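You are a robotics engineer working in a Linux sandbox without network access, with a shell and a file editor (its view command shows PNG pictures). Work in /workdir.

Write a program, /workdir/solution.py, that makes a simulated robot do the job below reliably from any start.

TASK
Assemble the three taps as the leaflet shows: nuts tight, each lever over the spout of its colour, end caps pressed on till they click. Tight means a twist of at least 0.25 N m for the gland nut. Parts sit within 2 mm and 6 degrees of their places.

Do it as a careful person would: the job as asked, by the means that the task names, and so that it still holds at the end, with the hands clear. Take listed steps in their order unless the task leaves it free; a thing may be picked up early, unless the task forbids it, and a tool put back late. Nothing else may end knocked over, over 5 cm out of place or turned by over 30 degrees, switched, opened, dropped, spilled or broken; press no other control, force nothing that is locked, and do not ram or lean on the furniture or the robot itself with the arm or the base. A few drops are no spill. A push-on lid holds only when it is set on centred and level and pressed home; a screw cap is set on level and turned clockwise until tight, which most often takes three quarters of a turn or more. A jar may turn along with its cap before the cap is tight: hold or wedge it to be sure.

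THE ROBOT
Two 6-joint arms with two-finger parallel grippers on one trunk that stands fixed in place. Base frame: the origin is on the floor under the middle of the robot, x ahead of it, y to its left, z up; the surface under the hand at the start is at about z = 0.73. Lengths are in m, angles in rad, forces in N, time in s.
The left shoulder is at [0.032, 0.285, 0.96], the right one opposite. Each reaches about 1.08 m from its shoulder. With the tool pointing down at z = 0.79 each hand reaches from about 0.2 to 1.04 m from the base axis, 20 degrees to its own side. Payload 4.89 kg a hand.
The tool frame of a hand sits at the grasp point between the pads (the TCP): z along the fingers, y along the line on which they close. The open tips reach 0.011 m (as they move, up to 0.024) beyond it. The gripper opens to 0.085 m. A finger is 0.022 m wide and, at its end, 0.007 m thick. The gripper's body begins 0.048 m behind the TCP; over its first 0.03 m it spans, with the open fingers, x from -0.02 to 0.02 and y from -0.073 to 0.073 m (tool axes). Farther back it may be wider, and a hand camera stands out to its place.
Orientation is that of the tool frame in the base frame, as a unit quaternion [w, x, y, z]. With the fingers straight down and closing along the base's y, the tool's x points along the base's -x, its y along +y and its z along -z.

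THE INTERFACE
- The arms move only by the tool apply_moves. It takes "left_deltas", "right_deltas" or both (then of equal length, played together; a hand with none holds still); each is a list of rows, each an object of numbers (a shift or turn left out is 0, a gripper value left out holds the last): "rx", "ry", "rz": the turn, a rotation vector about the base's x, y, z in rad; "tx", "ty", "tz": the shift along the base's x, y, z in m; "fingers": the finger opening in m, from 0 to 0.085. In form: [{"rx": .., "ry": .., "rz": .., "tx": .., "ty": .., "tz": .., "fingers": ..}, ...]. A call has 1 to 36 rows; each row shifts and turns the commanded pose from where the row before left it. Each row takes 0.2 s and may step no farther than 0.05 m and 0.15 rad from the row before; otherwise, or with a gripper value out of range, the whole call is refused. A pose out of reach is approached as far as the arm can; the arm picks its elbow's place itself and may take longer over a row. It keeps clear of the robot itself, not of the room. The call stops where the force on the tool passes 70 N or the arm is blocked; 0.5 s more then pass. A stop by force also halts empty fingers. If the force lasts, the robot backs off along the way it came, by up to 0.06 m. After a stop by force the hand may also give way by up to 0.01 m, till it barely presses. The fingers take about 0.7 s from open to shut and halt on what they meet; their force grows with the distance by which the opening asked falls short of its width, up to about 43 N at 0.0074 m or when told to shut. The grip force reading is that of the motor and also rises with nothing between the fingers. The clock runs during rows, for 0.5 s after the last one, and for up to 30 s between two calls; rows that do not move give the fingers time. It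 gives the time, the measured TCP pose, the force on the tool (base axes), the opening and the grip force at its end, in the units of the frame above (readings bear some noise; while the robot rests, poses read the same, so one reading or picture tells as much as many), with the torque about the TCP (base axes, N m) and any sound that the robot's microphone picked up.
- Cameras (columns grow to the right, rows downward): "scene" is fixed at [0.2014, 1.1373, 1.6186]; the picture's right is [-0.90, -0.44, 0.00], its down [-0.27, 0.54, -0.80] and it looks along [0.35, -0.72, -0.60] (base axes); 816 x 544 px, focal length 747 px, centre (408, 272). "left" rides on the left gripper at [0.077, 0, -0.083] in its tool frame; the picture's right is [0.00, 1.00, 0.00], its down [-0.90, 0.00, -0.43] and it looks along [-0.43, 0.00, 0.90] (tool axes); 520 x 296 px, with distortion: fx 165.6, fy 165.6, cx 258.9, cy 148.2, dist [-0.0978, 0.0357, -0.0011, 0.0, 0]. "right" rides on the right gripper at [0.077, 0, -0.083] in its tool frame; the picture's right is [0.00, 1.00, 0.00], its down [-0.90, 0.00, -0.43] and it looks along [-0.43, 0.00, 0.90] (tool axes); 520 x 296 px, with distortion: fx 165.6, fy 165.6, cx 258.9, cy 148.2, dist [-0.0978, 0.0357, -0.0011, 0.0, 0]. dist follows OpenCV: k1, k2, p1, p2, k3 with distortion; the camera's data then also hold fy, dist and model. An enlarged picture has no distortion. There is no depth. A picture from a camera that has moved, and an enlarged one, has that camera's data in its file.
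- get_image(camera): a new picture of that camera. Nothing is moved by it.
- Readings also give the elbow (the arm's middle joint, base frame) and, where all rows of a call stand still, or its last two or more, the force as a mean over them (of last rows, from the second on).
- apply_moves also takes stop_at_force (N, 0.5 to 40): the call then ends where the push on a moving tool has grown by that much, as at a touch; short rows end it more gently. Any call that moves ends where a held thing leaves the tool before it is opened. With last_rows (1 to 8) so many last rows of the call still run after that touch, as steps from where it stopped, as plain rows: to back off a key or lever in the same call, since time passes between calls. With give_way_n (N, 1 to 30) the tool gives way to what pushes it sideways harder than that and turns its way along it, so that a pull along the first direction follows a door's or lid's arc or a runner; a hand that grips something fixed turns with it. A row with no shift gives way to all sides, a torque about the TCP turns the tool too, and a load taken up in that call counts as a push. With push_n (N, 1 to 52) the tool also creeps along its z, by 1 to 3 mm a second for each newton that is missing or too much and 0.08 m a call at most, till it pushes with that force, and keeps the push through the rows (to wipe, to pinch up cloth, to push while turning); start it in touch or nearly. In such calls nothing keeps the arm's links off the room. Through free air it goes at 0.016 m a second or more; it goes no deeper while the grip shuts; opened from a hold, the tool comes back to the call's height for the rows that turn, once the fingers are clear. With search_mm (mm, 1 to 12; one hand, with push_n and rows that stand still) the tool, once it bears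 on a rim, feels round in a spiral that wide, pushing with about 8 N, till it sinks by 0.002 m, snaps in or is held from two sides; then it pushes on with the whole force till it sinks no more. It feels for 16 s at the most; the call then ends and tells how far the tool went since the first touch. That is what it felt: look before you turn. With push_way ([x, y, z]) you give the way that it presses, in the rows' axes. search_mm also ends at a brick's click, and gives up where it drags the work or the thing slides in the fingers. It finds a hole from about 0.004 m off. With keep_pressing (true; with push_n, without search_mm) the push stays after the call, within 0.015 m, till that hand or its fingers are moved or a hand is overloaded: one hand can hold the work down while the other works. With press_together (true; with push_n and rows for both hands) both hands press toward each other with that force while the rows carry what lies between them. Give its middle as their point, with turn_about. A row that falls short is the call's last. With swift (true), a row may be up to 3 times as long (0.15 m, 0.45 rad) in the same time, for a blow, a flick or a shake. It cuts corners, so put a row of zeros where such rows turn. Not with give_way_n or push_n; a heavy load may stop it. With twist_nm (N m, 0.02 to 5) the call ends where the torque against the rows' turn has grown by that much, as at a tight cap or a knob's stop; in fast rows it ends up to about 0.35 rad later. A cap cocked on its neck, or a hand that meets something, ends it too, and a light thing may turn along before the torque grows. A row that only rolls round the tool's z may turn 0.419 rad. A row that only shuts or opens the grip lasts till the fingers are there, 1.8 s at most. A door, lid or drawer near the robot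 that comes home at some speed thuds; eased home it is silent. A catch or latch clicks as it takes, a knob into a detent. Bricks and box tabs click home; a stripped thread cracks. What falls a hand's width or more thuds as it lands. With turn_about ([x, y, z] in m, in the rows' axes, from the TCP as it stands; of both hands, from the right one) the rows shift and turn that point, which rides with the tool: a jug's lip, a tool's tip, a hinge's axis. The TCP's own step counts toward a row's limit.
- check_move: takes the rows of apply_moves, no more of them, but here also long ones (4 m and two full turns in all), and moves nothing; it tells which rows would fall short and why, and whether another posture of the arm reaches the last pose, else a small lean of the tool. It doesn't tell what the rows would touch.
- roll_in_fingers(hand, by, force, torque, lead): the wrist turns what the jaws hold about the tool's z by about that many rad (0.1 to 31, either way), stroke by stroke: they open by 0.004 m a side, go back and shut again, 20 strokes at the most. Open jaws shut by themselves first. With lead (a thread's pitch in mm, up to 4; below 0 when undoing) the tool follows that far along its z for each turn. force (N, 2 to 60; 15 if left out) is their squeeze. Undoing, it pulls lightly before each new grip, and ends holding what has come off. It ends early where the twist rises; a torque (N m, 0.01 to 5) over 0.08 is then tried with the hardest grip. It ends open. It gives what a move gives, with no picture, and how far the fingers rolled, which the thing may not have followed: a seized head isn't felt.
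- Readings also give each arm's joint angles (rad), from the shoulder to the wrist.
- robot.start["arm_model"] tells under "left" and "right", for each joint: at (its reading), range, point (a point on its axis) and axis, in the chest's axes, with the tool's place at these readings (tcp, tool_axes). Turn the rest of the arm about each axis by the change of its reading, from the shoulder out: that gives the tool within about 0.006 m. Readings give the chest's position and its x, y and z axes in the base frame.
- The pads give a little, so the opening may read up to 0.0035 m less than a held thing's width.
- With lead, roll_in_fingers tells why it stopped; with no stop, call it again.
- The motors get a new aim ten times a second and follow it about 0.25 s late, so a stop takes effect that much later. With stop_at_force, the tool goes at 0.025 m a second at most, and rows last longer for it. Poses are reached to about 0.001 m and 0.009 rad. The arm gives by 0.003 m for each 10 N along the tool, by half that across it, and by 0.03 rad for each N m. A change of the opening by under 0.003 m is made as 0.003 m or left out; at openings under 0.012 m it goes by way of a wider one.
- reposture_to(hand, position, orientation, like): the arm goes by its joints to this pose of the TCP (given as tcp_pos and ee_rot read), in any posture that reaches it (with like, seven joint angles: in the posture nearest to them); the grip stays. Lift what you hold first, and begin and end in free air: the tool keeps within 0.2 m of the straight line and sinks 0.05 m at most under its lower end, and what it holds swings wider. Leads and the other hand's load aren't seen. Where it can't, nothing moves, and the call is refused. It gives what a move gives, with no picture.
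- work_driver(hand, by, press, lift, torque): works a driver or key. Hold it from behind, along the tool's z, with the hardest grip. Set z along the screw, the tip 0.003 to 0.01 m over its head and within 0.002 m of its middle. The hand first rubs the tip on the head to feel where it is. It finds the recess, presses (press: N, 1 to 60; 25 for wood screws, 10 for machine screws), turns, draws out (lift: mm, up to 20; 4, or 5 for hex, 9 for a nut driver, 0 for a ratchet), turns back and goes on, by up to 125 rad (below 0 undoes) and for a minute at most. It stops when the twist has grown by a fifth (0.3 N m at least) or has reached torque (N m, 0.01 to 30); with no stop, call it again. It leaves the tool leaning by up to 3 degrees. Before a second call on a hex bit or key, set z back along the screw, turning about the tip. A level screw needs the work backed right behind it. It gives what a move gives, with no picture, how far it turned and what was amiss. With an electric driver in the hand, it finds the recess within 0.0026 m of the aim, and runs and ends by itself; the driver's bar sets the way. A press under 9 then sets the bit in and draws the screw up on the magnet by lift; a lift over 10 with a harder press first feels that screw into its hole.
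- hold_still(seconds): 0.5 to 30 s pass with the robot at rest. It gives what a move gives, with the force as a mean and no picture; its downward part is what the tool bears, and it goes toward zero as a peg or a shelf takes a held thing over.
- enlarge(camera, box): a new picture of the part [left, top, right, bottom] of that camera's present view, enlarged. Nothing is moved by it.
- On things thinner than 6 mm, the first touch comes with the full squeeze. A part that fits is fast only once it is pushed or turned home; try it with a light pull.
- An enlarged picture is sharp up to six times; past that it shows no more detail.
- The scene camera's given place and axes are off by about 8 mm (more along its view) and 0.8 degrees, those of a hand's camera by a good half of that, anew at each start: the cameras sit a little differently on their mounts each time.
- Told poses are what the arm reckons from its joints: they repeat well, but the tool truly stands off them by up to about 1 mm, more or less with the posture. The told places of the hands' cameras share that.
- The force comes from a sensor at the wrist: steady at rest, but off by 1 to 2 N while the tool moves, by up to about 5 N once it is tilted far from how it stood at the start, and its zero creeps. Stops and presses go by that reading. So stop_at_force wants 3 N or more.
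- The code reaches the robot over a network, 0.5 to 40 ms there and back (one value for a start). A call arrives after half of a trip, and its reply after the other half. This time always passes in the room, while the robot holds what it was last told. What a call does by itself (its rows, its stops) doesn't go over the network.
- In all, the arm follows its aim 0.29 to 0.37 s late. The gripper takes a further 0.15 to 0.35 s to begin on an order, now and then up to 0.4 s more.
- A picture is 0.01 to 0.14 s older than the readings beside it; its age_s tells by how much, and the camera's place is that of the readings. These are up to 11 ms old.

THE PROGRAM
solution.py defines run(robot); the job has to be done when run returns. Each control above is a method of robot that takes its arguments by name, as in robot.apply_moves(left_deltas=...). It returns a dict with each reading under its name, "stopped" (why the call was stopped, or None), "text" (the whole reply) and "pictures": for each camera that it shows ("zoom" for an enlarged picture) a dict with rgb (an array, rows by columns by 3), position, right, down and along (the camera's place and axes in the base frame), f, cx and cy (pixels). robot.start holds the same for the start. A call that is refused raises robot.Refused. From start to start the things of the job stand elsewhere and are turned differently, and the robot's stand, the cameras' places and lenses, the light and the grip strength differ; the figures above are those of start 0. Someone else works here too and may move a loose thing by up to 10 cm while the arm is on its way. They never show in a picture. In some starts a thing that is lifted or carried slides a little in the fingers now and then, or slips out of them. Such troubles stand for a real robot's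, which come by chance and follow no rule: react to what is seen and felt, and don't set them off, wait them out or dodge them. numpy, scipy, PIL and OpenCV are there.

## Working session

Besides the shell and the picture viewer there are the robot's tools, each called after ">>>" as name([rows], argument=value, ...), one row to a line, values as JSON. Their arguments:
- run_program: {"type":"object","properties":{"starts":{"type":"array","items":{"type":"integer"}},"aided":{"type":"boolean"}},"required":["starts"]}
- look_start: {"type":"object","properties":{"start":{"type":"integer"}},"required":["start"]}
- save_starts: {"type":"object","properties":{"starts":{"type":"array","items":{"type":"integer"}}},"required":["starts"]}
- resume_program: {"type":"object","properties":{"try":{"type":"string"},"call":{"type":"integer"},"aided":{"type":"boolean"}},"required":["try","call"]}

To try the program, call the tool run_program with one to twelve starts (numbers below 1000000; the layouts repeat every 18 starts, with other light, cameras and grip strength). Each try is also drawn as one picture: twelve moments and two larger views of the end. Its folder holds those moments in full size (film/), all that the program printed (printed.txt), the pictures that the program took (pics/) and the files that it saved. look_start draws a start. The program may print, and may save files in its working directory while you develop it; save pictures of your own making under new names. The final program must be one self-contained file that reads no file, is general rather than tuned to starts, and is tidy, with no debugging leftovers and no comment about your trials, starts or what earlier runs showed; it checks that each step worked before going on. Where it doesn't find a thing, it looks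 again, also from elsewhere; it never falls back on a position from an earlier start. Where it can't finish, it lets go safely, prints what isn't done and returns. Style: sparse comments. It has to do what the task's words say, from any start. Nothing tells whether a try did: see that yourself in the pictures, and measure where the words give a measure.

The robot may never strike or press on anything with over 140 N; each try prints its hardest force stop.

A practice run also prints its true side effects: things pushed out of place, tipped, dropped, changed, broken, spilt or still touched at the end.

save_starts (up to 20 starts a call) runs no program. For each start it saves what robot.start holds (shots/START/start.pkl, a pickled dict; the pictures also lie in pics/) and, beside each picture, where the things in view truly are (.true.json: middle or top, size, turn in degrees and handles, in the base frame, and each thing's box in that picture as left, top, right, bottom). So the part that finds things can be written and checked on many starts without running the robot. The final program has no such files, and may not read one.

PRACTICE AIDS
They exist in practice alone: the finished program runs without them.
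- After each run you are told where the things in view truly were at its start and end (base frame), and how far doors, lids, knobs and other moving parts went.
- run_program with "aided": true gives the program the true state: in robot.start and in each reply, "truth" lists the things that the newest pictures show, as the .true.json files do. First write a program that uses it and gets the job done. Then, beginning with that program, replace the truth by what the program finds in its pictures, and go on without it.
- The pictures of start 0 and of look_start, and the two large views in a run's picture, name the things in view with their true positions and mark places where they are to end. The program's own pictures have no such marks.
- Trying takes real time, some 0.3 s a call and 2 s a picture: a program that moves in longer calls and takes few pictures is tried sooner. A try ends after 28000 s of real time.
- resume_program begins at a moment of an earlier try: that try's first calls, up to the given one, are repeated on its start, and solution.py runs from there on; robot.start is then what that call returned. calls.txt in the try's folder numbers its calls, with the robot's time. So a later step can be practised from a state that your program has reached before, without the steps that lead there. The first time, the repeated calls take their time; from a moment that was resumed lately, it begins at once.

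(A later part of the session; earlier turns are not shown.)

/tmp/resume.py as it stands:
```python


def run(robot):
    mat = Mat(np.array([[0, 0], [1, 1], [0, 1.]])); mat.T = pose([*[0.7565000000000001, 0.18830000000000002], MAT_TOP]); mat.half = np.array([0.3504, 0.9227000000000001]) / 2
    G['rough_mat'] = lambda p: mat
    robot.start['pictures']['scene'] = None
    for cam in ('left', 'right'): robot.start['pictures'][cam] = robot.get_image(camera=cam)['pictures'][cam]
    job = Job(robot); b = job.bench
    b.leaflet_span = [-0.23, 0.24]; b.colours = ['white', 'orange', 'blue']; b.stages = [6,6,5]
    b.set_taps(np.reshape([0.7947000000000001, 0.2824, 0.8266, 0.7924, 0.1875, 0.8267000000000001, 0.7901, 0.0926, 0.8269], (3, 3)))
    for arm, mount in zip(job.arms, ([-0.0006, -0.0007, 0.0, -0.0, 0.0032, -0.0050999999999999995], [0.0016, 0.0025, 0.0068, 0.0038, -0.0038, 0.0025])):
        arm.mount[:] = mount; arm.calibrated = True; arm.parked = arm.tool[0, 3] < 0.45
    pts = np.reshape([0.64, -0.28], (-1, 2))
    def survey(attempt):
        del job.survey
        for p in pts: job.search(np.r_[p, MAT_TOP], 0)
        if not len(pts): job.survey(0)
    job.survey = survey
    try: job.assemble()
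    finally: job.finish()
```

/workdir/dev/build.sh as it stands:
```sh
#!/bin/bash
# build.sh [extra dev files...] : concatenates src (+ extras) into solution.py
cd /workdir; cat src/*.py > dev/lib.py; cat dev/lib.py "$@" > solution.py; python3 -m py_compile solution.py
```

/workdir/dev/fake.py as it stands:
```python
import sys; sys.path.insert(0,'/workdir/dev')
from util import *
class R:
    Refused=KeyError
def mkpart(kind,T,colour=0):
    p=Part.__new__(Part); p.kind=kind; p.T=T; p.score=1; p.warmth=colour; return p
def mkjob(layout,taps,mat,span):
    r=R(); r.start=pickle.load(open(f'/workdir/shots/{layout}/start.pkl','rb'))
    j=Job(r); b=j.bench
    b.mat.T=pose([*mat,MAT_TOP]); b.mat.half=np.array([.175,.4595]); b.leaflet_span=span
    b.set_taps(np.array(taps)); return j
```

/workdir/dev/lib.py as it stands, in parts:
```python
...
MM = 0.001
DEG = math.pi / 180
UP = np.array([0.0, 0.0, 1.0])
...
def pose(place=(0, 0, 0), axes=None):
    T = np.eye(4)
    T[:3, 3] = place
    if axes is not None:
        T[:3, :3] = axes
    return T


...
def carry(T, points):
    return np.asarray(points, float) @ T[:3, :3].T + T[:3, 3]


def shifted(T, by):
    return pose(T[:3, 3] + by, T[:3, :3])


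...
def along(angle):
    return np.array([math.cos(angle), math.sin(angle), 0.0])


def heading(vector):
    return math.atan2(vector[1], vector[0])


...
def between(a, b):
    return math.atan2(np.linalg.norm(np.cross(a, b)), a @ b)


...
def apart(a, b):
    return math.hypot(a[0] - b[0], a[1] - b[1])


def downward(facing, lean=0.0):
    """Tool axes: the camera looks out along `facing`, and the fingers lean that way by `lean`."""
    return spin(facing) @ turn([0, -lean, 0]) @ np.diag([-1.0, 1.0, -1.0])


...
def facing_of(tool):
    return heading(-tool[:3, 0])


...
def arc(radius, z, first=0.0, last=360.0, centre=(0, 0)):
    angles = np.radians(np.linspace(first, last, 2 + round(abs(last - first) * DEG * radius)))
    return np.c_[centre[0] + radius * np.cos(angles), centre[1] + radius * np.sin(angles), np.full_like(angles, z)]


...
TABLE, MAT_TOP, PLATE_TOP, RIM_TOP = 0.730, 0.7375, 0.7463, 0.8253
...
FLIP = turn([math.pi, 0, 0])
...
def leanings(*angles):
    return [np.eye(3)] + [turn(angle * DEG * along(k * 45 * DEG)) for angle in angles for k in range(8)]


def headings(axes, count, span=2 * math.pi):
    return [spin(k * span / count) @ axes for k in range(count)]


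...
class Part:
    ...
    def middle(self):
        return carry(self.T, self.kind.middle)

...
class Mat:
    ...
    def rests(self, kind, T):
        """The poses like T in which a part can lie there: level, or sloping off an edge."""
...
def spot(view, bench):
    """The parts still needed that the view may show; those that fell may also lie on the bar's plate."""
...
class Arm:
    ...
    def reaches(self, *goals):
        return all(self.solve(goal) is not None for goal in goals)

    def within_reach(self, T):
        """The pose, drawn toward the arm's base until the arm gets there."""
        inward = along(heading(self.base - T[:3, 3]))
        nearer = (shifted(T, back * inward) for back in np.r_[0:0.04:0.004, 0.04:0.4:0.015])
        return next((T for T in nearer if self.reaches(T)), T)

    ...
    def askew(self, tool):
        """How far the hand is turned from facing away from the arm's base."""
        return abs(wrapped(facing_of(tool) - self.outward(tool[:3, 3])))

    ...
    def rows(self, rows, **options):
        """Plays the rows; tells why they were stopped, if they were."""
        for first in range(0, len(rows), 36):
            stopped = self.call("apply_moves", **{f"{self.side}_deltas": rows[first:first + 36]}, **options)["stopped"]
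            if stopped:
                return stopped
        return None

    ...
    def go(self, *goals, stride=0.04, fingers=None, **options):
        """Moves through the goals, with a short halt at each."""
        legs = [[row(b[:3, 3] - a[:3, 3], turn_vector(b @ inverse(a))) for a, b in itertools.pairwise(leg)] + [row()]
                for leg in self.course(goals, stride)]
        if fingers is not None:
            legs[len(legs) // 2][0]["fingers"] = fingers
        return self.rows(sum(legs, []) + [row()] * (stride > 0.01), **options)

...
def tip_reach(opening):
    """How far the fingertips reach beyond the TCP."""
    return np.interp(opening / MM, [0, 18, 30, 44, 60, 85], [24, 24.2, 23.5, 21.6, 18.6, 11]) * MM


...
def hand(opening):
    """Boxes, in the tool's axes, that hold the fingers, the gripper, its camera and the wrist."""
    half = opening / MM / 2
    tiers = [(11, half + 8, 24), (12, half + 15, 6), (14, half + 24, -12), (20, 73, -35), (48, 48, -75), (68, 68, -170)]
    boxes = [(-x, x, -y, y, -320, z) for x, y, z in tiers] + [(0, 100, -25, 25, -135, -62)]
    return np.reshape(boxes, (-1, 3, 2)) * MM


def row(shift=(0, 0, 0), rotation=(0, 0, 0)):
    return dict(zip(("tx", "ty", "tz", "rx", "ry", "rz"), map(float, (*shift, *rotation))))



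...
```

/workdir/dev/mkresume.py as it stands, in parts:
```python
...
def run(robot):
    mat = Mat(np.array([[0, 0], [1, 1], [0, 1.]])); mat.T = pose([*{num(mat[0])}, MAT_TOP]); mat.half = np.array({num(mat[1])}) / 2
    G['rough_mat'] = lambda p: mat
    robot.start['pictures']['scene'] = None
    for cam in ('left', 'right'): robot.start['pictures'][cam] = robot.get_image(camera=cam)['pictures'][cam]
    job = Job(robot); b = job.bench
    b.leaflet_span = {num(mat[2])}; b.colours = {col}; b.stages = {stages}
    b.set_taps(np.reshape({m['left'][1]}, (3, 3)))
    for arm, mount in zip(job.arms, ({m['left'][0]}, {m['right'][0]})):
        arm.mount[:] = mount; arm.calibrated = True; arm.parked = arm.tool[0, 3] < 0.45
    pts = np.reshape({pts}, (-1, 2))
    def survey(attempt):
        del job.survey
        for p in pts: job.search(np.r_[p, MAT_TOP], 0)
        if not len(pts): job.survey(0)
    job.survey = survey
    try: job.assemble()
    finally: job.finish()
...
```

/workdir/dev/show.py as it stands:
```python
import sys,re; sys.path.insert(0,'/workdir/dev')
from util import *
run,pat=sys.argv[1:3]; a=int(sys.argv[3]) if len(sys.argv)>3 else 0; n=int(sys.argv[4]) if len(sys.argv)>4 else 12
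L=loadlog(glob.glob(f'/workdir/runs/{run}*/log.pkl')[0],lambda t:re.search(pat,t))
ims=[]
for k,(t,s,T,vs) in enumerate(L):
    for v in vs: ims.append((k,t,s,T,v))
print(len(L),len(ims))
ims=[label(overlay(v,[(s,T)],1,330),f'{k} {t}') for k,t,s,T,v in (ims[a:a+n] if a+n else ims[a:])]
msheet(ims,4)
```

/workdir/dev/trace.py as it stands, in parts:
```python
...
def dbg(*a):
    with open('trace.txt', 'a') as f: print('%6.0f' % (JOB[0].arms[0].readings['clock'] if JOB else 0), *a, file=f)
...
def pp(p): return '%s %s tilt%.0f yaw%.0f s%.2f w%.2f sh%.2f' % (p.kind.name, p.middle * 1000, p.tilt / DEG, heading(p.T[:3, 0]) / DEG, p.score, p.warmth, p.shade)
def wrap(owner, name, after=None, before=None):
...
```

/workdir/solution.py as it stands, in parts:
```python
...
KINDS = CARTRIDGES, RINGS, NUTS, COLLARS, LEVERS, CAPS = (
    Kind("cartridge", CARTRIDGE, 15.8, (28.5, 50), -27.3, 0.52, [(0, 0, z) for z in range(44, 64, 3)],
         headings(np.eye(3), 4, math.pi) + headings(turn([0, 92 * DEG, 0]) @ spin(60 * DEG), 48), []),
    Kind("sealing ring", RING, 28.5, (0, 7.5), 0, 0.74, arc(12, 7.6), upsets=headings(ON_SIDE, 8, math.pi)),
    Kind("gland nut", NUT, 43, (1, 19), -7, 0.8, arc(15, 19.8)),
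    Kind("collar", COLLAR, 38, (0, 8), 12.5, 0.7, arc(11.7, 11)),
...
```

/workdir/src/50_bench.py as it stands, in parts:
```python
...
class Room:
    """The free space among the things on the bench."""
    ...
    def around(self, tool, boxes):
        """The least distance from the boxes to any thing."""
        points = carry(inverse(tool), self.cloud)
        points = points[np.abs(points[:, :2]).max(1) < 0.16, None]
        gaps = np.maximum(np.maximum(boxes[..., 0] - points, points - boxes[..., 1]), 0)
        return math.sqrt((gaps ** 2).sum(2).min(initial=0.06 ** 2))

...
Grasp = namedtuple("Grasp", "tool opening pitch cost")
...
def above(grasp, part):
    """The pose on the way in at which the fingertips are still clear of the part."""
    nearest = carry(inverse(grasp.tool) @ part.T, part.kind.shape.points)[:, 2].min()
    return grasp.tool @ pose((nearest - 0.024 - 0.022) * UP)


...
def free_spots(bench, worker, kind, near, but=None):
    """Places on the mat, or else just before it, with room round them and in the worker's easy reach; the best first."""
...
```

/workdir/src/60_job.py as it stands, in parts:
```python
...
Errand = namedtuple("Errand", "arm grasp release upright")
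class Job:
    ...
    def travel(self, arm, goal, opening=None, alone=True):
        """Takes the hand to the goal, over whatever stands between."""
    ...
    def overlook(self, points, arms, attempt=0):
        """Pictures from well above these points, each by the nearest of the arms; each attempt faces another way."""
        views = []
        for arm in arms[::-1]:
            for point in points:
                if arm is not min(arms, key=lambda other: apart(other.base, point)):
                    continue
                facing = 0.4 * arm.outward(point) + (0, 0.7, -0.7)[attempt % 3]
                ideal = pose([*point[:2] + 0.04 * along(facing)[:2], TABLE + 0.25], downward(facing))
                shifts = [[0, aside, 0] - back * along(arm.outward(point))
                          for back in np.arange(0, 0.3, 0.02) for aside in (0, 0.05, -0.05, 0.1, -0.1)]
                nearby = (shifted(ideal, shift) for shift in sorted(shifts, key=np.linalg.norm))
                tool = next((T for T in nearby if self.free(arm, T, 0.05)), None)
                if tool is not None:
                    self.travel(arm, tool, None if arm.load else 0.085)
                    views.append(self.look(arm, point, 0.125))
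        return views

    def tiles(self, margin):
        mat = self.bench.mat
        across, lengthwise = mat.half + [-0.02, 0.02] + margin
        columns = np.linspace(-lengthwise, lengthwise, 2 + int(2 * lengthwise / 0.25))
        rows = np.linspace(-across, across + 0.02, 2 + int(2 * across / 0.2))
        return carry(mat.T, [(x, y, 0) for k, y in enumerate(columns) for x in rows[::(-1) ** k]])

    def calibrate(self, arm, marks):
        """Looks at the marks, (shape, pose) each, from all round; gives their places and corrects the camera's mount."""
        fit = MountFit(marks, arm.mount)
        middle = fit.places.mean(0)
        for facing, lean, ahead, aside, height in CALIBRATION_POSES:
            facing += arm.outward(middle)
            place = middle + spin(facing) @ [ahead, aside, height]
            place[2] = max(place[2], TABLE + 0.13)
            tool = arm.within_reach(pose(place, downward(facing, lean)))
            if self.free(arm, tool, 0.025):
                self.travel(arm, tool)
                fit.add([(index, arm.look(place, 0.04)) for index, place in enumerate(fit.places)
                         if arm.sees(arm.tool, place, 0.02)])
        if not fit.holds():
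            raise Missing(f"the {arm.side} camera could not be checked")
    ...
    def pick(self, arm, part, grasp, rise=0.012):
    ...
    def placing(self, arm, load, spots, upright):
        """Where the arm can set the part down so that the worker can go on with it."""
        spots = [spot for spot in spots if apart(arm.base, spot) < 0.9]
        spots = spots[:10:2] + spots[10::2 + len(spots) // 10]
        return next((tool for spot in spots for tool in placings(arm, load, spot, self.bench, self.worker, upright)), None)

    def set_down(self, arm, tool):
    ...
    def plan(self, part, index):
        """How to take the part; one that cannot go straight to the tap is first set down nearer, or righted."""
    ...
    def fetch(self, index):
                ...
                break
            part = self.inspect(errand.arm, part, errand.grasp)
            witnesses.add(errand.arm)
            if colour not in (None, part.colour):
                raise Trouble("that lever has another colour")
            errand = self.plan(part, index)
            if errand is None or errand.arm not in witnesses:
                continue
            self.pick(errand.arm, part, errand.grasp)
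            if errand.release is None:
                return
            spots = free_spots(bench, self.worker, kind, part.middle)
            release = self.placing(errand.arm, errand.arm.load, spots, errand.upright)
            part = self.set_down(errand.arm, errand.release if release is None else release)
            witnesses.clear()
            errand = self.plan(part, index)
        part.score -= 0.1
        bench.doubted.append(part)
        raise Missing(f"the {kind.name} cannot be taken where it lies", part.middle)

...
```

```bash
cd /workdir && sed -n 286,304p src/60_job.py; cat src/10_geometry.py; ls runs/027_start219 runs/027_start219/film | head -40; grep -n "TROUBLE\|MOUNT" runs/027_start219/trace.txt | cut -c1-150 | head -40
```

```text
        self.let_go(arm, arm.load.width + 0.013, arm.tool @ pose(-(0.03 + 0.5 * kind.height) * UP))
        part = Part(kind, self.bench.mat.rests(kind, T)[0], [arm.look(carry(T, kind.middle), kind.size + 0.02)])
        part.score = max(part.score, 1.0)
        self.bench.parts.append(part)
        if part.tilt > 45 * DEG:
            self.bench.fallen.add(kind)
        return part

    def unload(self, arm):
        """Sets down by feel whatever the fingers still hold; tells where to look for it."""
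        kind, held = arm.load
        self.bench.fallen.add(kind)
        arm.call("hold_still", seconds=1)
        if arm.grips():
            arm.go(arm.within_reach(shifted(arm.tool, max(0, RIM_TOP + 0.14 - arm.tool[2, 3]) * UP)), stride=0.01)
            spots = free_spots(self.bench, self.worker, kind, arm.tool[:3, 3])
            tool = self.placing(arm, arm.load, spots, True)
            if tool is None:
                spot = min(spots[:100], key=lambda spot: max(apart(arm.base, spot), 0.8))
import contextlib
import functools
import itertools
import math
import re
from collections import namedtuple

import cv2
import numpy as np
from scipy.optimize import least_squares
from scipy.spatial import KDTree
from scipy.spatial.transform import Rotation

MM = 0.001
DEG = math.pi / 180
UP = np.array([0.0, 0.0, 1.0])


class Trouble(Exception):
    """A step did not work."""


class Missing(Trouble):
    """A thing has to be looked for, round the points that follow the message or else everywhere."""


# ---------------------------------------------------------------- poses (4 x 4)

def pose(place=(0, 0, 0), axes=None):
    T = np.eye(4)
    T[:3, 3] = place
    if axes is not None:
        T[:3, :3] = axes
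    return T


def turn(vector):
    return cv2.Rodrigues(np.array(vector, float))[0]


def turn_vector(axes):
    return Rotation.from_matrix(axes[:3, :3]).as_rotvec()


def spin(angle):
    return turn([0, 0, angle])


def carry(T, points):
    return np.asarray(points, float) @ T[:3, :3].T + T[:3, 3]


def shifted(T, by):
    return pose(T[:3, 3] + by, T[:3, :3])


def turned(T, axes, about):
    return pose(about + axes @ (T[:3, 3] - about), axes @ T[:3, :3])


def along(angle):
    return np.array([math.cos(angle), math.sin(angle), 0.0])


def heading(vector):
    return math.atan2(vector[1], vector[0])


def wrapped(angle, period=2 * math.pi):
    return (angle + period / 2) % period - period / 2


def between(a, b):
    return math.atan2(np.linalg.norm(np.cross(a, b)), a @ b)


def aligning(a, b):
    """The shortest turn that takes direction a to direction b."""
    axis = np.cross(a, b)
    return turn(axis * between(a, b) / max(np.linalg.norm(axis), 1e-12))


def apart(a, b):
    return math.hypot(a[0] - b[0], a[1] - b[1])


def downward(facing, lean=0.0):
    """Tool axes: the camera looks out along `facing`, and the fingers lean that way by `lean`."""
    return spin(facing) @ turn([0, -lean, 0]) @ np.diag([-1.0, 1.0, -1.0])


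def frame(y, z):
    """Axes with this y, and with z as near to the given one as that allows."""
    x = np.cross(y, z)
    x, y = x / np.linalg.norm(x), y / np.linalg.norm(y)
    return np.array([x, y, np.cross(x, y)]).T


def facing_of(tool):
    return heading(-tool[:3, 0])


def inverse(T):
    return np.linalg.inv(T)

runs/027_start219:
calls.txt
film
film.png
log.pkl
pics
printed.txt
solution.py
trace.txt

runs/027_start219/film:
00_0s.png
01_38s.png
02_81s.png
03_217s.png
04_301s.png
05_422s.png
06_633s.png
07_998s.png
08_1309s.png
09_1618s.png
10_1920s.png
11_2173s.png
36:   160 MOUNT cartridge 0  real 607 cpu 99
50:   238 MOUNT cartridge 1  real 651 cpu 102
64:   275 MOUNT cartridge 2  real 679 cpu 105
98:   375 MOUNT sealing ring 0  real 756 cpu 113
112:   412 MOUNT sealing ring 1  real 784 cpu 115
129:   448 MOUNT sealing ring 2  real 820 cpu 117
147:   487 MOUNT gland nut 0  real 857 cpu 119
164:   666 MOUNT gland nut 1  real 1026 cpu 122
181:   819 MOUNT gland nut 2  real 1171 cpu 124
183:   825 TROUBLE Missing('the gland nut is not where it was', array([0.5, 0.3, 0.7])) 
197:   833 MOUNT gland nut 2  real 1190 cpu 134
214:   990 MOUNT collar 0  real 1350 cpu 137
228:  1026 MOUNT collar 1  real 1386 cpu 139
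247:  1105 TROUBLE Trouble('the left arm was stopped: stopped in row 14 (left hand): the held thing left the tool; the commanded pose is now the measu
266:  1122 MOUNT collar 1  real 1496 cpu 165
290:  1236 MOUNT collar 2  real 1598 cpu 184
292:  1258 TROUBLE Missing('the collar cannot be taken where it lies', array([0.7, 0.1, 0.8])) 
307:  1286 MOUNT collar 2  real 1650 cpu 208
308:  1286 TROUBLE Missing('the collar cannot be taken where it lies', array([0.7, 0.1, 0.8])) 
322:  1315 MOUNT collar 2  real 1688 cpu 231
323:  1315 TROUBLE Missing('the collar cannot be taken where it lies', array([0.7, 0.1, 0.8])) 
338:  1347 MOUNT collar 2  real 1729 cpu 257
340:  1382 TROUBLE Missing('the collar is not where it was', array([0.8, 0.1, 0.8])) 
376:  1457 MOUNT collar 2  real 1886 cpu 352
378:  1496 TROUBLE Missing('the collar is not where it was', array([0.6, 0.7, 0.7])) 
413:  1510 MOUNT collar 2  real 1930 cpu 373
414:  1510 TROUBLE Missing('the collar cannot be taken where it lies', array([0.7, 0.1, 0.8])) 
444:  1542 MOUNT collar 2  real 1967 cpu 396
445:  1542 TROUBLE Missing('the collar cannot be taken where it lies', array([0.7, 0.1, 0.8])) 
478:  1572 MOUNT collar 2  real 2001 cpu 417
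480:  1597 TROUBLE Missing('the collar is not where it was', array([0.7, 0.1, 0.8])) 
515:  1671 MOUNT collar 2  real 2171 cpu 533
516:  1671 TROUBLE Missing('the collar cannot be taken where it lies', array([0.7, 0.1, 0.8])) 
545:  1712 MOUNT collar 2  real 2224 cpu 568
546:  1712 TROUBLE Missing('the collar cannot be taken where it lies', array([0.7, 0.1, 0.8])) 
574:  1750 MOUNT collar 2  real 2270 cpu 597
575:  1750 TROUBLE Missing('the collar cannot be taken where it lies', array([0.7, 0.1, 0.8])) 
604:  1786 MOUNT collar 2  real 2321 cpu 630
605:  1786 TROUBLE Missing('the collar cannot be taken where it lies', array([0.8, 0.3, 0.8])) 
643:  1885 MOUNT collar 2  real 2488 cpu 733
```

```bash
cd /workdir && sed -n 288,306p runs/027_start219/trace.txt | cut -c1-200; python3 dev/show.py 027_start219 'measure collar' -8 8
```

```text
  1234     {'fingers': 0.051} foot [ 0.1 -0.3 12. ] F [-1.1  0.3  0.3] o 51.7 g 0 
  1236   seated 1 off [-0.2  0.3  0. ] rot [ 0.1  0.  -0. ] s1.20 through 0.21
  1236 MOUNT collar 2  real 1598 cpu 184
  1258   measured collar [698.6 118.1 755.5] tilt180 yaw180 s0.93 w-0.14 sh0.87 [0.59, 0.71] moved 0.4 
  1258 TROUBLE Missing('the collar cannot be taken where it lies', array([0.7, 0.1, 0.8])) 
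  1258 SEARCH [698.6 118.1 755.5] 0
  1286 parts: 12 mat [705.2 189.2] [349.8 918. ] leaflet [-230.  240.]
  1286      collar [698.  117.5 751.8] tilt179 yaw-0 s0.94 w-0.01 sh1.45
  1286      collar [756.2 220.5 765.4] tilt91 yaw-180 s0.71 w0.06 sh0.64
  1286      collar [755.3 151.5 765.3] tilt89 yaw0 s0.66 w0.04 sh0.86
  1286      collar [668.7  51.4 766.6] tilt78 yaw180 s0.64 w0.03 sh1.40
  1286      collar [774.5 315.1 767.5] tilt94 yaw180 s0.55 w0.05 sh1.40
  1286      lever [ 701.4 -106.   743.8] tilt1 yaw-90 s1.11 w0.03 sh1.97
  1286      lever [ 741.9 -198.6  744. ] tilt0 yaw-30 s1.05 w0.46 sh1.67
  1286      lever [851.9 182.5 743.7] tilt0 yaw124 s1.02 w-0.39 sh1.41
  1286      lever [484.6 698.1 736.5] tilt0 yaw-158 s0.61 w-0.04 sh0.43
  1286      end cap [629.1   5.2 742.8] tilt0 yaw0 s0.90 w0.06 sh2.55
  1286      end cap [ 612.2 -228.2  742.7] tilt0 yaw-0 s0.86 w0.00 sh2.40
  1286      end cap [ 590.7 -134.6  742.9] tilt0 yaw0 s0.81 w0.06 sh2.35
9 17
```

View /tmp/m.png

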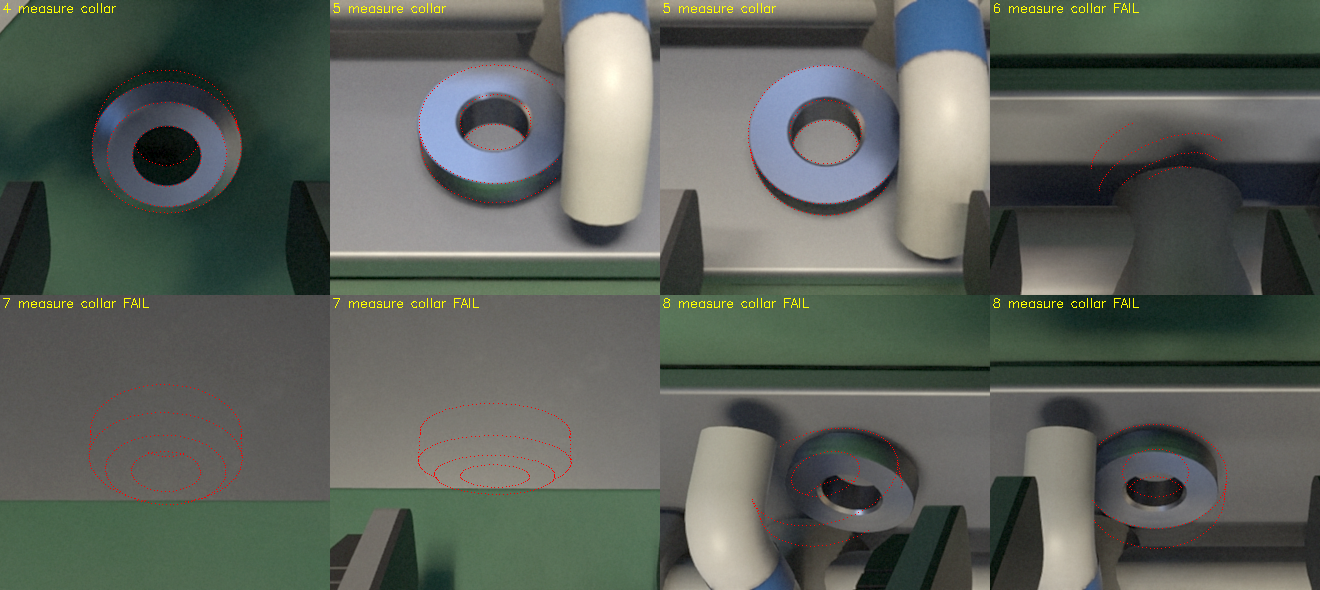

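```bash
cd /workdir && cp -r src /tmp/src_027 && python3 - <<'EOF'
import re
p='src/50_bench.py'; s=open(p).read()
s+='''

def drags(arm, part, spots, bench):
    """Poses of the shut fingers on top of a part in a tight corner, each with one that has drawn it toward a free spot."""
    room, heights = Room(bench, part), carry(part.T, part.kind.shape.points)[:, 2]
    walls = KDTree(room.cloud[room.cloud[:, 2] > heights.min() + 0.006, :2])
    top, shares = np.r_[part.middle[:2], heights.max()], np.linspace(0, 1, 8)[:, None]
    shifts = [min(apart(spot, top), 0.1) * along(heading(spot - top)) for spot in spots[:40]]
    turns = [lean @ axes for lean in leanings(17, 30, 43) for axes in headings(downward(0), 12)]
    tools = [pose(top - axes @ [*-np.sign(axes[2, :2].round(1)) * [0.011, 0.007], tip_reach(0)], axes) for axes in turns]
    tools.sort(key=lambda tool: between(tool[:3, 2], -UP) + 0.2 * arm.askew(tool))

    def rubbing(shift):
        return np.maximum(part.kind.size + 0.005 - walls.query((top + shares * shift)[:, :2])[0], 0).sum()

    for shift, tool in itertools.product(sorted(shifts, key=rubbing)[:3], tools):
        course = [shifted(tool, step) for step in shares * shift] + [tool @ pose(-back * UP) for back in (0.025, 0.05)]
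        if all(room.around(T, hand(0)) > 0.004 for T in course) and arm.reaches(*course):
            yield Grasp(tool, 0, 0, 0), shifted(tool, shift)
'''
open(p,'w').write(s)
p='src/60_job.py'; s=open(p).read()
s=s.replace('''                if tool is not None:
                    return Errand(arm, grasp, tool, upright)
        return None
''','''                if tool is not None:
                    return Errand(arm, grasp, tool, upright)
        return next((Errand(arm, touch, end, None) for arm in (self.worker, self.helper) if part.score > 0.8
                     for touch, end in drags(arm, part, spots, self.bench)), None)

    def drag(self, part, errand):
        arm, start = errand.arm, errand.grasp.tool
        self.travel(arm, above(errand.grasp, part), 0)
        if not arm.go(shifted(start, 0.005 * UP), stride=0.004, stop_at_force=5):
            arm.touch(-0.015 * UP, 4)
        shift = (errand.release - start)[:3, 3]
        arm.rows([row(shift / 36)] * 36, push_n=6, push_way=[0, 0, -1])
        T = shifted(part.T, (arm.tool - start)[:3, 3] * [1, 1, 0])
        arm.go(arm.within_reach(arm.tool @ pose(-0.04 * UP)), stride=0.02)
        part.T = self.bench.mat.rests(part.kind, T)[0]
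        return part

    def relocate(self, part, errand):
        """Brings the part into a better place or way of lying."""
        if not errand.grasp.opening:
            return self.drag(part, errand)
        self.pick(errand.arm, part, errand.grasp)
        spots = free_spots(self.bench, self.worker, part.kind, part.middle)
        release = self.placing(errand.arm, errand.arm.load, spots, errand.upright)
        return self.set_down(errand.arm, errand.release if release is None else release)
''')
s=s.replace('''            self.pick(errand.arm, part, errand.grasp)
            if errand.release is None:
                return
            spots = free_spots(bench, self.worker, kind, part.middle)
            release = self.placing(errand.arm, errand.arm.load, spots, errand.upright)
            part = self.set_down(errand.arm, errand.release if release is None else release)
''','''            if errand.release is None:
                return self.pick(errand.arm, part, errand.grasp)
            part = self.relocate(part, errand)
''')
open(p,'w').write(s)
EOF
cat >> dev/trace.py <<'EOF'
wrap(Job, 'drag', lambda r, s, part, e: dbg('  dragged', pp(r)), before=lambda s, part, e: dbg('  DRAG', e.arm.side, pp(part), 'z', e.grasp.tool[:3, 2] * 100, 'facing %.0f' % (facing_of(e.grasp.tool) / DEG), 'shift', (e.release - e.grasp.tool)[:3, 3] * 1000))
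EOF
dev/build.sh dev/trace.py
cat > /tmp/t.py <<'EOF'
import sys,time; sys.path.insert(0,'/workdir/dev')
from fake import *
j=mkjob(3,[(.74,.285,RIM_TOP),(.74,.19,RIM_TOP),(.74,.095,RIM_TOP)],(0.705,0.189),(-.23,.24))
b=j.bench; b.stages=[4,4,3]
print(carry(b.bar,[[0,-.07,0]]))
for T in [pose([.6986,.1181,PLATE_TOP+.011],FLIP), pose([.6986,.1181,PLATE_TOP]), pose([.70,.14,PLATE_TOP+.011],FLIP), pose([.68,.14,PLATE_TOP+.011],FLIP),pose([.775,.14,PLATE_TOP])]:
    p=mkpart(COLLARS,T); b.parts=[p]
    t=time.time(); e=j.plan(p,2)
    print(p.middle, time.time()-t, e and (e.arm.side,e.grasp.opening,e.grasp.tool[:3,2].round(2),facing_of(e.grasp.tool)/DEG, e.release is not None and (e.release-e.grasp.tool)[:3,3].round(3), e.upright))
EOF
python3 /tmp/t.py; grep -n "^ *12[0-9][0-9]\|1236\|1234" runs/027_start219/calls.txt | head; head -3 runs/027_start219/calls.txt
```

```text
[[0.67 0.19 0.83]]
[0.7  0.12 0.75] 8.964484691619873 None
[0.7  0.12 0.75] 6.789623975753784 None
[0.7  0.14 0.75] 6.844952344894409 ('left', 0, array([ 0.29, -0.  , -0.96]), 4.809086589146444e-16, array([-0.1, -0. ,  0. ]), None)
[0.68 0.14 0.75] 7.057295083999634 ('right', 0.051, array([ 0.81, -0.  , -0.59]), -180.0, array([-0.08, -0.18,  0.  ]), False)
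[0.78 0.14 0.75] 4.897875547409058 ('left', 0.051, array([-0.31,  0.  , -0.95]), -0.0, array([-0.2 , -0.18, -0.01]), True)
1 3.8 s apply_moves
2 5.1 s apply_moves
3 7.0 s apply_moves
```

```bash
cd /workdir && cat > /tmp/t2.py <<'EOF'
import sys,time; sys.path.insert(0,'/workdir/dev')
from fake import *
j=mkjob(3,[(.74,.285,RIM_TOP),(.74,.19,RIM_TOP),(.74,.095,RIM_TOP)],(0.705,0.189),(-.23,.24))
b=j.bench; b.stages=[4,4,3]
part=mkpart(COLLARS,pose([.6986,.1181,PLATE_TOP+.011],FLIP)); b.parts=[part]
room, heights = Room(b, part), carry(part.T, part.kind.shape.points)[:, 2]
top=np.r_[part.middle[:2], heights.max()]
turns = [lean @ axes for lean in leanings(17, 30, 43) for axes in headings(downward(0), 12)]
res=[]
for mode in (0,1):
  for axes in turns:
    low=np.array([*-np.sign(axes[2, :2].round(1)) * [0.011, 0.007], tip_reach(0)])
    T=pose(top - axes @ low, axes)
    if mode: T=shifted(T,(top-carry(T,[0,0,.024]))*[1,1,0])
    res.append((round(room.around(T,hand(0))*1000,1), mode, axes[:,2].round(2), round(facing_of(T)/DEG), j.worker.reaches(T), j.helper.reaches(T)))
res.sort(key=lambda r:-r[0])
for r in res[:16]: print(r)
spots=free_spots(b,j.worker,COLLARS,part.middle,part); print((spots[:10]-top).round(3))
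EOF
python3 /tmp/t2.py
```

```text
(9.0, 1, array([ 0.48, -0.48, -0.73]), 56, True, True)
(8.3, 1, array([ 0.48, -0.48, -0.73]), -124, True, True)
(4.7, 1, array([ 0.35, -0.35, -0.87]), 58, True, True)
(3.1, 1, array([ 0.35, -0.35, -0.87]), 86, True, True)
(3.1, 1, array([ 0.35, -0.35, -0.87]), -94, True, True)
(1.6, 0, array([ 0.35, -0.35, -0.87]), 86, True, True)
(1.6, 0, array([ 0.35, -0.35, -0.87]), -94, True, True)
(1.3, 0, array([ 0.48, -0.48, -0.73]), 56, True, True)
(1.3, 0, array([ 0.48, -0.48, -0.73]), -124, True, True)
(0.2, 0, array([ 0.48, -0.48, -0.73]), 81, True, True)
(0.2, 0, array([ 0.48, -0.48, -0.73]), -99, True, True)
(0.0, 0, array([ 0.,  0., -1.]), 0, True, True)
(0.0, 0, array([ 0.,  0., -1.]), 30, True, True)
(0.0, 0, array([ 0.,  0., -1.]), 60, True, True)
(0.0, 0, array([ 0.,  0., -1.]), 90, True, True)
(0.0, 0, array([ 0.,  0., -1.]), 120, True, True)
[[-0.12 -0.16 -0.02]
 [-0.1  -0.18 -0.02]
 [-0.12 -0.14 -0.02]
 [-0.12  0.   -0.02]
 [-0.12 -0.02 -0.02]
 [-0.12 -0.18 -0.02]
 [-0.12  0.02 -0.02]
 [-0.12 -0.04 -0.02]
 [-0.12  0.04 -0.02]
 [-0.12 -0.06 -0.02]]
```

```bash
cd /workdir && python3 - <<'EOF'
p='src/50_bench.py'; s=open(p).read()
a=s.index('def drags(')
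s=s[:a]+'''def drags(arm, part, spots, bench):
    """Poses of the shut fingers on top of a part in a tight corner, each with one that has drawn it toward a free spot."""
    room, heights = Room(bench, part), carry(part.T, part.kind.shape.points)[:, 2]
    walls = KDTree(room.cloud[room.cloud[:, 2] > heights.min() + 0.006, :2])
    middle, shares = np.r_[part.middle[:2], heights.max()], np.linspace(0, 1, 8)[:, None]
    rim = middle + arc(0.3 * part.kind.width / MM, 0) * MM
    contact = rim[walls.query(rim[:, :2])[0].argmax()]
    turns = [lean @ axes for lean in leanings(17, 30, 43) for axes in headings(downward(0), 12)]
    tools = [pose(contact - axes @ [*-np.sign(axes[2, :2].round(1)) * [0.011, 0.007], tip_reach(0)], axes) for axes in turns]
    tools = [tool for tool in tools if room.around(tool, hand(0)) > 0.003]
    tools.sort(key=lambda tool: between(tool[:3, 2], -UP) + 0.2 * arm.askew(tool))

    def rubbing(shift):
        return np.maximum(part.kind.size + 0.005 - walls.query((middle + shares * shift)[:, :2])[0], 0).sum()

    shifts = [min(apart(spot, middle), 0.1) * along(heading(spot - middle)) for spot in spots[:40]]
    for shift, tool in itertools.product(sorted(shifts, key=rubbing)[:6], tools):
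        course = [shifted(tool, step) for step in shares * shift] + [tool @ pose(-back * UP) for back in (0.025, 0.05)]
        if all(room.around(T, hand(0)) > 0.003 for T in course) and arm.reaches(*course):
            yield Grasp(tool, 0, 0, 0), shifted(tool, shift)
'''
open(p,'w').write(s)
EOF
dev/build.sh dev/trace.py; python3 /tmp/t.py; awk '$2>1225 && $2<1262' runs/027_start219/calls.txt
```

```text
[[0.67 0.19 0.83]]
[0.7  0.12 0.75] 7.1529412269592285 ('left', 0, array([ 0.35, -0.35, -0.87]), 58.06431342950828, array([-0.08,  0.07,  0.  ]), None)
[0.7  0.12 0.75] 4.897576808929443 ('left', 0, array([ 0.35, -0.35, -0.87]), 58.06431342950828, array([-0.08,  0.07,  0.  ]), None)
[0.7  0.14 0.75] 7.500518560409546 ('left', 0, array([ 0.21,  0.21, -0.96]), -1.279522968808724, array([-0.1, -0. ,  0. ]), None)
[0.68 0.14 0.75] 6.8333046436309814 ('right', 0.051, array([ 0.81, -0.  , -0.59]), -180.0, array([-0.08, -0.18,  0.  ]), False)
[0.78 0.14 0.75] 4.554759740829468 ('left', 0.051, array([-0.31,  0.  , -0.95]), -0.0, array([-0.2 , -0.18, -0.01]), True)
474 1225.4 s apply_moves
475 1226.5 s apply_moves
476 1230.4 s apply_moves
477 1232.1 s apply_moves
478 1233.9 s apply_moves
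479 1235.6 s apply_moves
480 1235.6 s enlarge
481 1244.4 s apply_moves
482 1245.7 s apply_moves
483 1247.4 s apply_moves
484 1255.4 s apply_moves
485 1255.5 s enlarge
486 1258.3 s apply_moves
487 1258.3 s enlarge
```

```bash
cd /workdir && python3 - <<'EOF'
p='dev/mkresume.py'; s=open(p).read()
s=s.replace("def survey(attempt):","def survey():").replace("job.survey(0)","job.survey()").replace("    pts = np.reshape(","    b.fallen = {{KINDS[min(b.stages)]}}; job.surveys = 1\n    pts = np.reshape(")
open(p,'w').write(s)
EOF
python3 dev/mkresume.py 027_start219 '[4,4,3]' 0.6986 0.1181; tail -25 solution.py
```

```text
        opts.pop('push_way', None)
        dbg('   ', opts or (rows[0] if len(rows) == 1 else 'move'), foot, 'F', arm.reading('wrist_force'), 'o %.1f g %.0f' % (arm.opening * 1000, arm.reading('gripper_force')), [e.replace('the force on the tool changed by as much as was asked; the commanded pose now lies on the row\'s line, as far along as the tool got', 'touch')[:150] for e in extra] or '')
wrap(Arm, 'call', _call)
wrap(Job, 'drag', lambda r, s, part, e: dbg('  dragged', pp(r)), before=lambda s, part, e: dbg('  DRAG', e.arm.side, pp(part), 'z', e.grasp.tool[:3, 2] * 100, 'facing %.0f' % (facing_of(e.grasp.tool) / DEG), 'shift', (e.release - e.grasp.tool)[:3, 3] * 1000))


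def run(robot):
    mat = Mat(np.array([[0, 0], [1, 1], [0, 1.]])); mat.T = pose([*[0.7052, 0.1891], MAT_TOP]); mat.half = np.array([0.3525, 0.9207000000000001]) / 2
    G['rough_mat'] = lambda p: mat
    robot.start['pictures']['scene'] = None
    for cam in ('left', 'right'): robot.start['pictures'][cam] = robot.get_image(camera=cam)['pictures'][cam]
    job = Job(robot); b = job.bench
    b.leaflet_span = [-0.22, 0.25]; b.colours = ['white', 'orange', 'blue']; b.stages = [4,4,3]
    b.set_taps(np.reshape([0.7409, 0.2834, 0.8259, 0.7408, 0.18830000000000002, 0.8261000000000001, 0.7408, 0.0933, 0.8262], (3, 3)))
    for arm, mount in zip(job.arms, ([-0.0011, 0.0037, -0.0008, 0.006200000000000001, 0.0036000000000000003, 0.0008], [-0.0005, 0.0019, -0.0021000000000000003, 0.0050999999999999995, -0.0024, -0.0048])):
        arm.mount[:] = mount; arm.calibrated = True; arm.parked = arm.tool[0, 3] < 0.45
    b.fallen = {KINDS[min(b.stages)]}; job.surveys = 1
    pts = np.reshape([0.6986, 0.1181], (-1, 2))
    def survey():
        del job.survey
        for p in pts: job.search(np.r_[p, MAT_TOP], 0)
        if not len(pts): job.survey()
    job.survey = survey
    try: job.assemble()
    finally: job.finish()
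```

>>> resume_program(try="027_start219", call=480)

```text
start 219: the program ran to its end; ended at 2420 s after 498 calls; force stops 0; side effects: none; picture: runs/028_start219/film.png
truly, at the start (base frame, m): tap bar middle [0.725, 0.19, 0.782], turned -90.0 degrees; tap cartridge middle [0.846, 0.389, 0.774], turned -114.0 degrees; sealing ring middle [0.852, 0.295, 0.742], turned -88.0 degrees; chrome collar middle [0.827, -0.006, 0.743], turned -14.0 degrees; white lever middle [0.701, -0.105, 0.745], turned -90.0 degrees; tap cartridge middle [0.84, 0.456, 0.774], turned -147.0 degrees; sealing ring middle [0.749, 0.412, 0.742], turned -20.0 degrees; chrome collar middle [0.717, -0.269, 0.743], turned 1.0 degrees; orange lever middle [0.741, -0.198, 0.745], turned -30.0 degrees; tap cartridge middle [0.784, 0.727, 0.742], turned -15.0 degrees; sealing ring middle [0.687, 0.589, 0.742], turned -147.0 degrees; chrome collar middle [0.808, -0.263, 0.743], turned 140.0 degrees; blue lever middle [0.851, 0.184, 0.745], turned 124.0 degrees; gland nut middle [0.506, 0.085, 0.74], turned -142.0 degrees; end cap middle [0.628, 0.007, 0.743], turned 93.0 degrees; gland nut middle [0.512, 0.31, 0.745], turned 16.0 degrees
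truly, at the end (base frame, m): tap bar middle [0.725, 0.19, 0.782], turned -90.0 degrees; tap cartridge middle [0.74, 0.19, 0.836], turned -91.0 degrees; chrome collar middle [0.74, 0.285, 0.843], turned 1.0 degrees; white lever middle [0.721, 0.286, 0.857], turned -94.0 degrees; tap cartridge middle [0.74, 0.285, 0.836], turned -94.0 degrees; chrome collar middle [0.656, 0.157, 0.75], turned -91.0 degrees; orange lever middle [0.721, 0.191, 0.857], turned -91.0 degrees; tap cartridge middle [0.74, 0.095, 0.836], turned -92.0 degrees; chrome collar middle [0.741, 0.19, 0.843], turned 174.0 degrees; blue lever middle [0.851, 0.184, 0.745], turned 124.0 degrees; gland nut middle [0.74, 0.19, 0.828], turned -175.0 degrees; end cap middle [0.74, 0.285, 0.87], turned 137.0 degrees; gland nut middle [0.74, 0.095, 0.828], turned -25.0 degrees; end cap middle [0.74, 0.19, 0.87], turned -70.0 degrees; gland nut middle [0.74, 0.285, 0.828], turned -33.0 degrees; end cap middle [0.611, -0.228, 0.743], turned 140.0 degrees
Tap 3: the collar cannot be taken where it lies.
Not done on tap 3: collar, lever, end cap.
```

```bash
cd /workdir && grep -v "^ *[0-9]*      \(collar\|lever\|end cap\)" runs/028_start219/trace.txt | cut -c1-220 | head -50;  python3 dev/show.py 028_start219 'measure collar' 0 12
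```

```text
  1236 SEARCH [698.6 118.1 737.5] 0
  1244 parts: 8 mat [705.2 189.1] [352.5 920.7] leaflet [-220.  250.]
  1244 MOUNT collar 2  real 930 cpu 20
  1274   measured collar [699.2 118.3 755. ] tilt180 yaw-0 s0.86 w-0.17 sh0.90 [0.6, 0.62] moved 1.3 
  1274   DRAG left collar [699.2 118.3 755. ] tilt180 yaw-0 s0.86 w-0.17 sh0.90 z [ 50.   -0.  -86.6] facing -90 shift [-76.7  64.1   0. ]
  1292     {'stop_at_force': 5} tcp [694.8 129.7 789.3] F [0.7 0.3 1.4] o 0.0 g 20 
  1294     {'stop_at_force': 4} tcp [694.8 129.8 783.8] F [ 0.9 -0.2  2.5] o 0.0 g 20 ['stopped in row 5 (left hand): touch']
  1302     {'push_n': 6} tcp [618.9 194.7 768.7] F [0.6 0.1 0.8] o 0.0 g 20 
  1303   dragged collar [623.6 183.4 743. ] tilt180 yaw-0 s0.86 w-0.17 sh0.90
  1327   measured collar [641.8 186.3 740.6] tilt164 yaw-0 s0.09 w0.01 sh0.96 [0.06, 0.06] moved 18.2 FAIL
  1327 TROUBLE Missing('the collar is not where it was', array([0.6, 0.2, 0.7])) 
  1327 SEARCH [623.6 183.4 743. ] 0
  1347 parts: 10 mat [705.2 189.1] [352.5 920.7] leaflet [-220.  250.]
  1347 MOUNT collar 2  real 1031 cpu 60
  1373   measured collar [657.5 156.9 745.9] tilt163 yaw-0 s0.67 w-0.12 sh1.72 [0.47, 0.48] moved 3.8 
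  1373 TROUBLE Missing('the collar cannot be taken where it lies', array([0.7, 0.2, 0.7])) 
  1373 SEARCH [657.5 156.9 745.9] 1
  1385 parts: 10 mat [705.2 189.1] [352.5 920.7] leaflet [-220.  250.]
  1385 MOUNT collar 2  real 1075 cpu 86
  1413   measured collar [657.2 155.9 751.5] tilt163 yaw-0 s0.55 w0.05 sh2.63 [0.33, 0.44] moved 2.6 
  1413 TROUBLE Missing('the collar cannot be taken where it lies', array([0.7, 0.2, 0.8])) 
  1413 SEARCH [657.2 155.9 751.5] 2
  1425 parts: 13 mat [705.2 189.1] [352.5 920.7] leaflet [-220.  250.]
  1425 MOUNT collar 2  real 1123 cpu 114
  1460   measured collar [654.5 156.1 752.1] tilt163 yaw-0 s0.67 w-0.05 sh1.05 [0.55, 0.39] moved 4.0 
  1460 TROUBLE Missing('the collar cannot be taken where it lies', array([0.7, 0.2, 0.8])) 
  1470   seated FAIL 2 off [-0.4 -0.6  8.3] rot [ 1.1 -0.2 -0. ] s0.52 through -9.00
  1470 SURVEY 1
  1535 parts: 34 mat [706.  188.8] [350.6 919.4] leaflet [-220.  250.]
  1535 MOUNT collar 2  real 1329 cpu 256
  1535 TROUBLE Missing('the collar cannot be taken where it lies', array([ 1.2, -0. ,  0.7])) 
  1535 SEARCH [1207.7  -45.8  735.7] 4
  1589 parts: 32 mat [706.  188.8] [350.6 919.4] leaflet [-220.  250.]
  1589 MOUNT collar 2  real 1413 cpu 319
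  1633   measured collar [655.9 155.8 751.7] tilt159 yaw-0 s0.85 w0.05 sh1.14 [0.56, 0.64] moved 3.7 
  1656   measured collar [657.1 156.1 750.3] tilt151 yaw-0 s0.93 w-0.08 sh1.44 [0.65, 0.65] moved 0.6 
  1656   DRAG left collar [657.1 156.1 750.3] tilt151 yaw-0 s0.93 w-0.08 sh1.44 z [   0.    0. -100.] facing -30 shift [-76.4 -17.    0. ]
  1662     {'stop_at_force': 5} tcp [645.7 154.8 793.3] F [-0.4 -0.2  0.5] o 0.0 g 20 
  1665     {'stop_at_force': 4} tcp [645.6 154.6 779.4] F [-1.1 -0.6  3.7] o 0.0 g 21 
  1673     {'push_n': 6} tcp [571.1 137.3 762.1] F [3.3 0.3 5.4] o 0.0 g 15 
  1674   dragged collar [582.4 138.8 743. ] tilt180 yaw-0 s0.93 w-0.08 sh1.44
  1684   measured collar [591.  125.4 741.3] tilt166 yaw-0 s0.01 w-0.01 sh1.00 [0.0, 0.01] moved 16.8 FAIL
  1684 TROUBLE Missing('the collar is not where it was', array([0.6, 0.1, 0.7])) 
  1684 SEARCH [582.4 138.8 743. ] 5
  1694 parts: 32 mat [706.  188.8] [350.6 919.4] leaflet [-220.  250.]
  1694 MOUNT collar 2  real 1520 cpu 373
  1694 TROUBLE Missing('the collar cannot be taken where it lies', array([0.8, 0.1, 0.8])) 
  1694 SEARCH [763.3 106.8 751.8] 6
  1732 parts: 33 mat [706.  188.8] [350.6 919.4] leaflet [-220.  250.]
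  1732 MOUNT collar 2  real 1576 cpu 412
16 32
```

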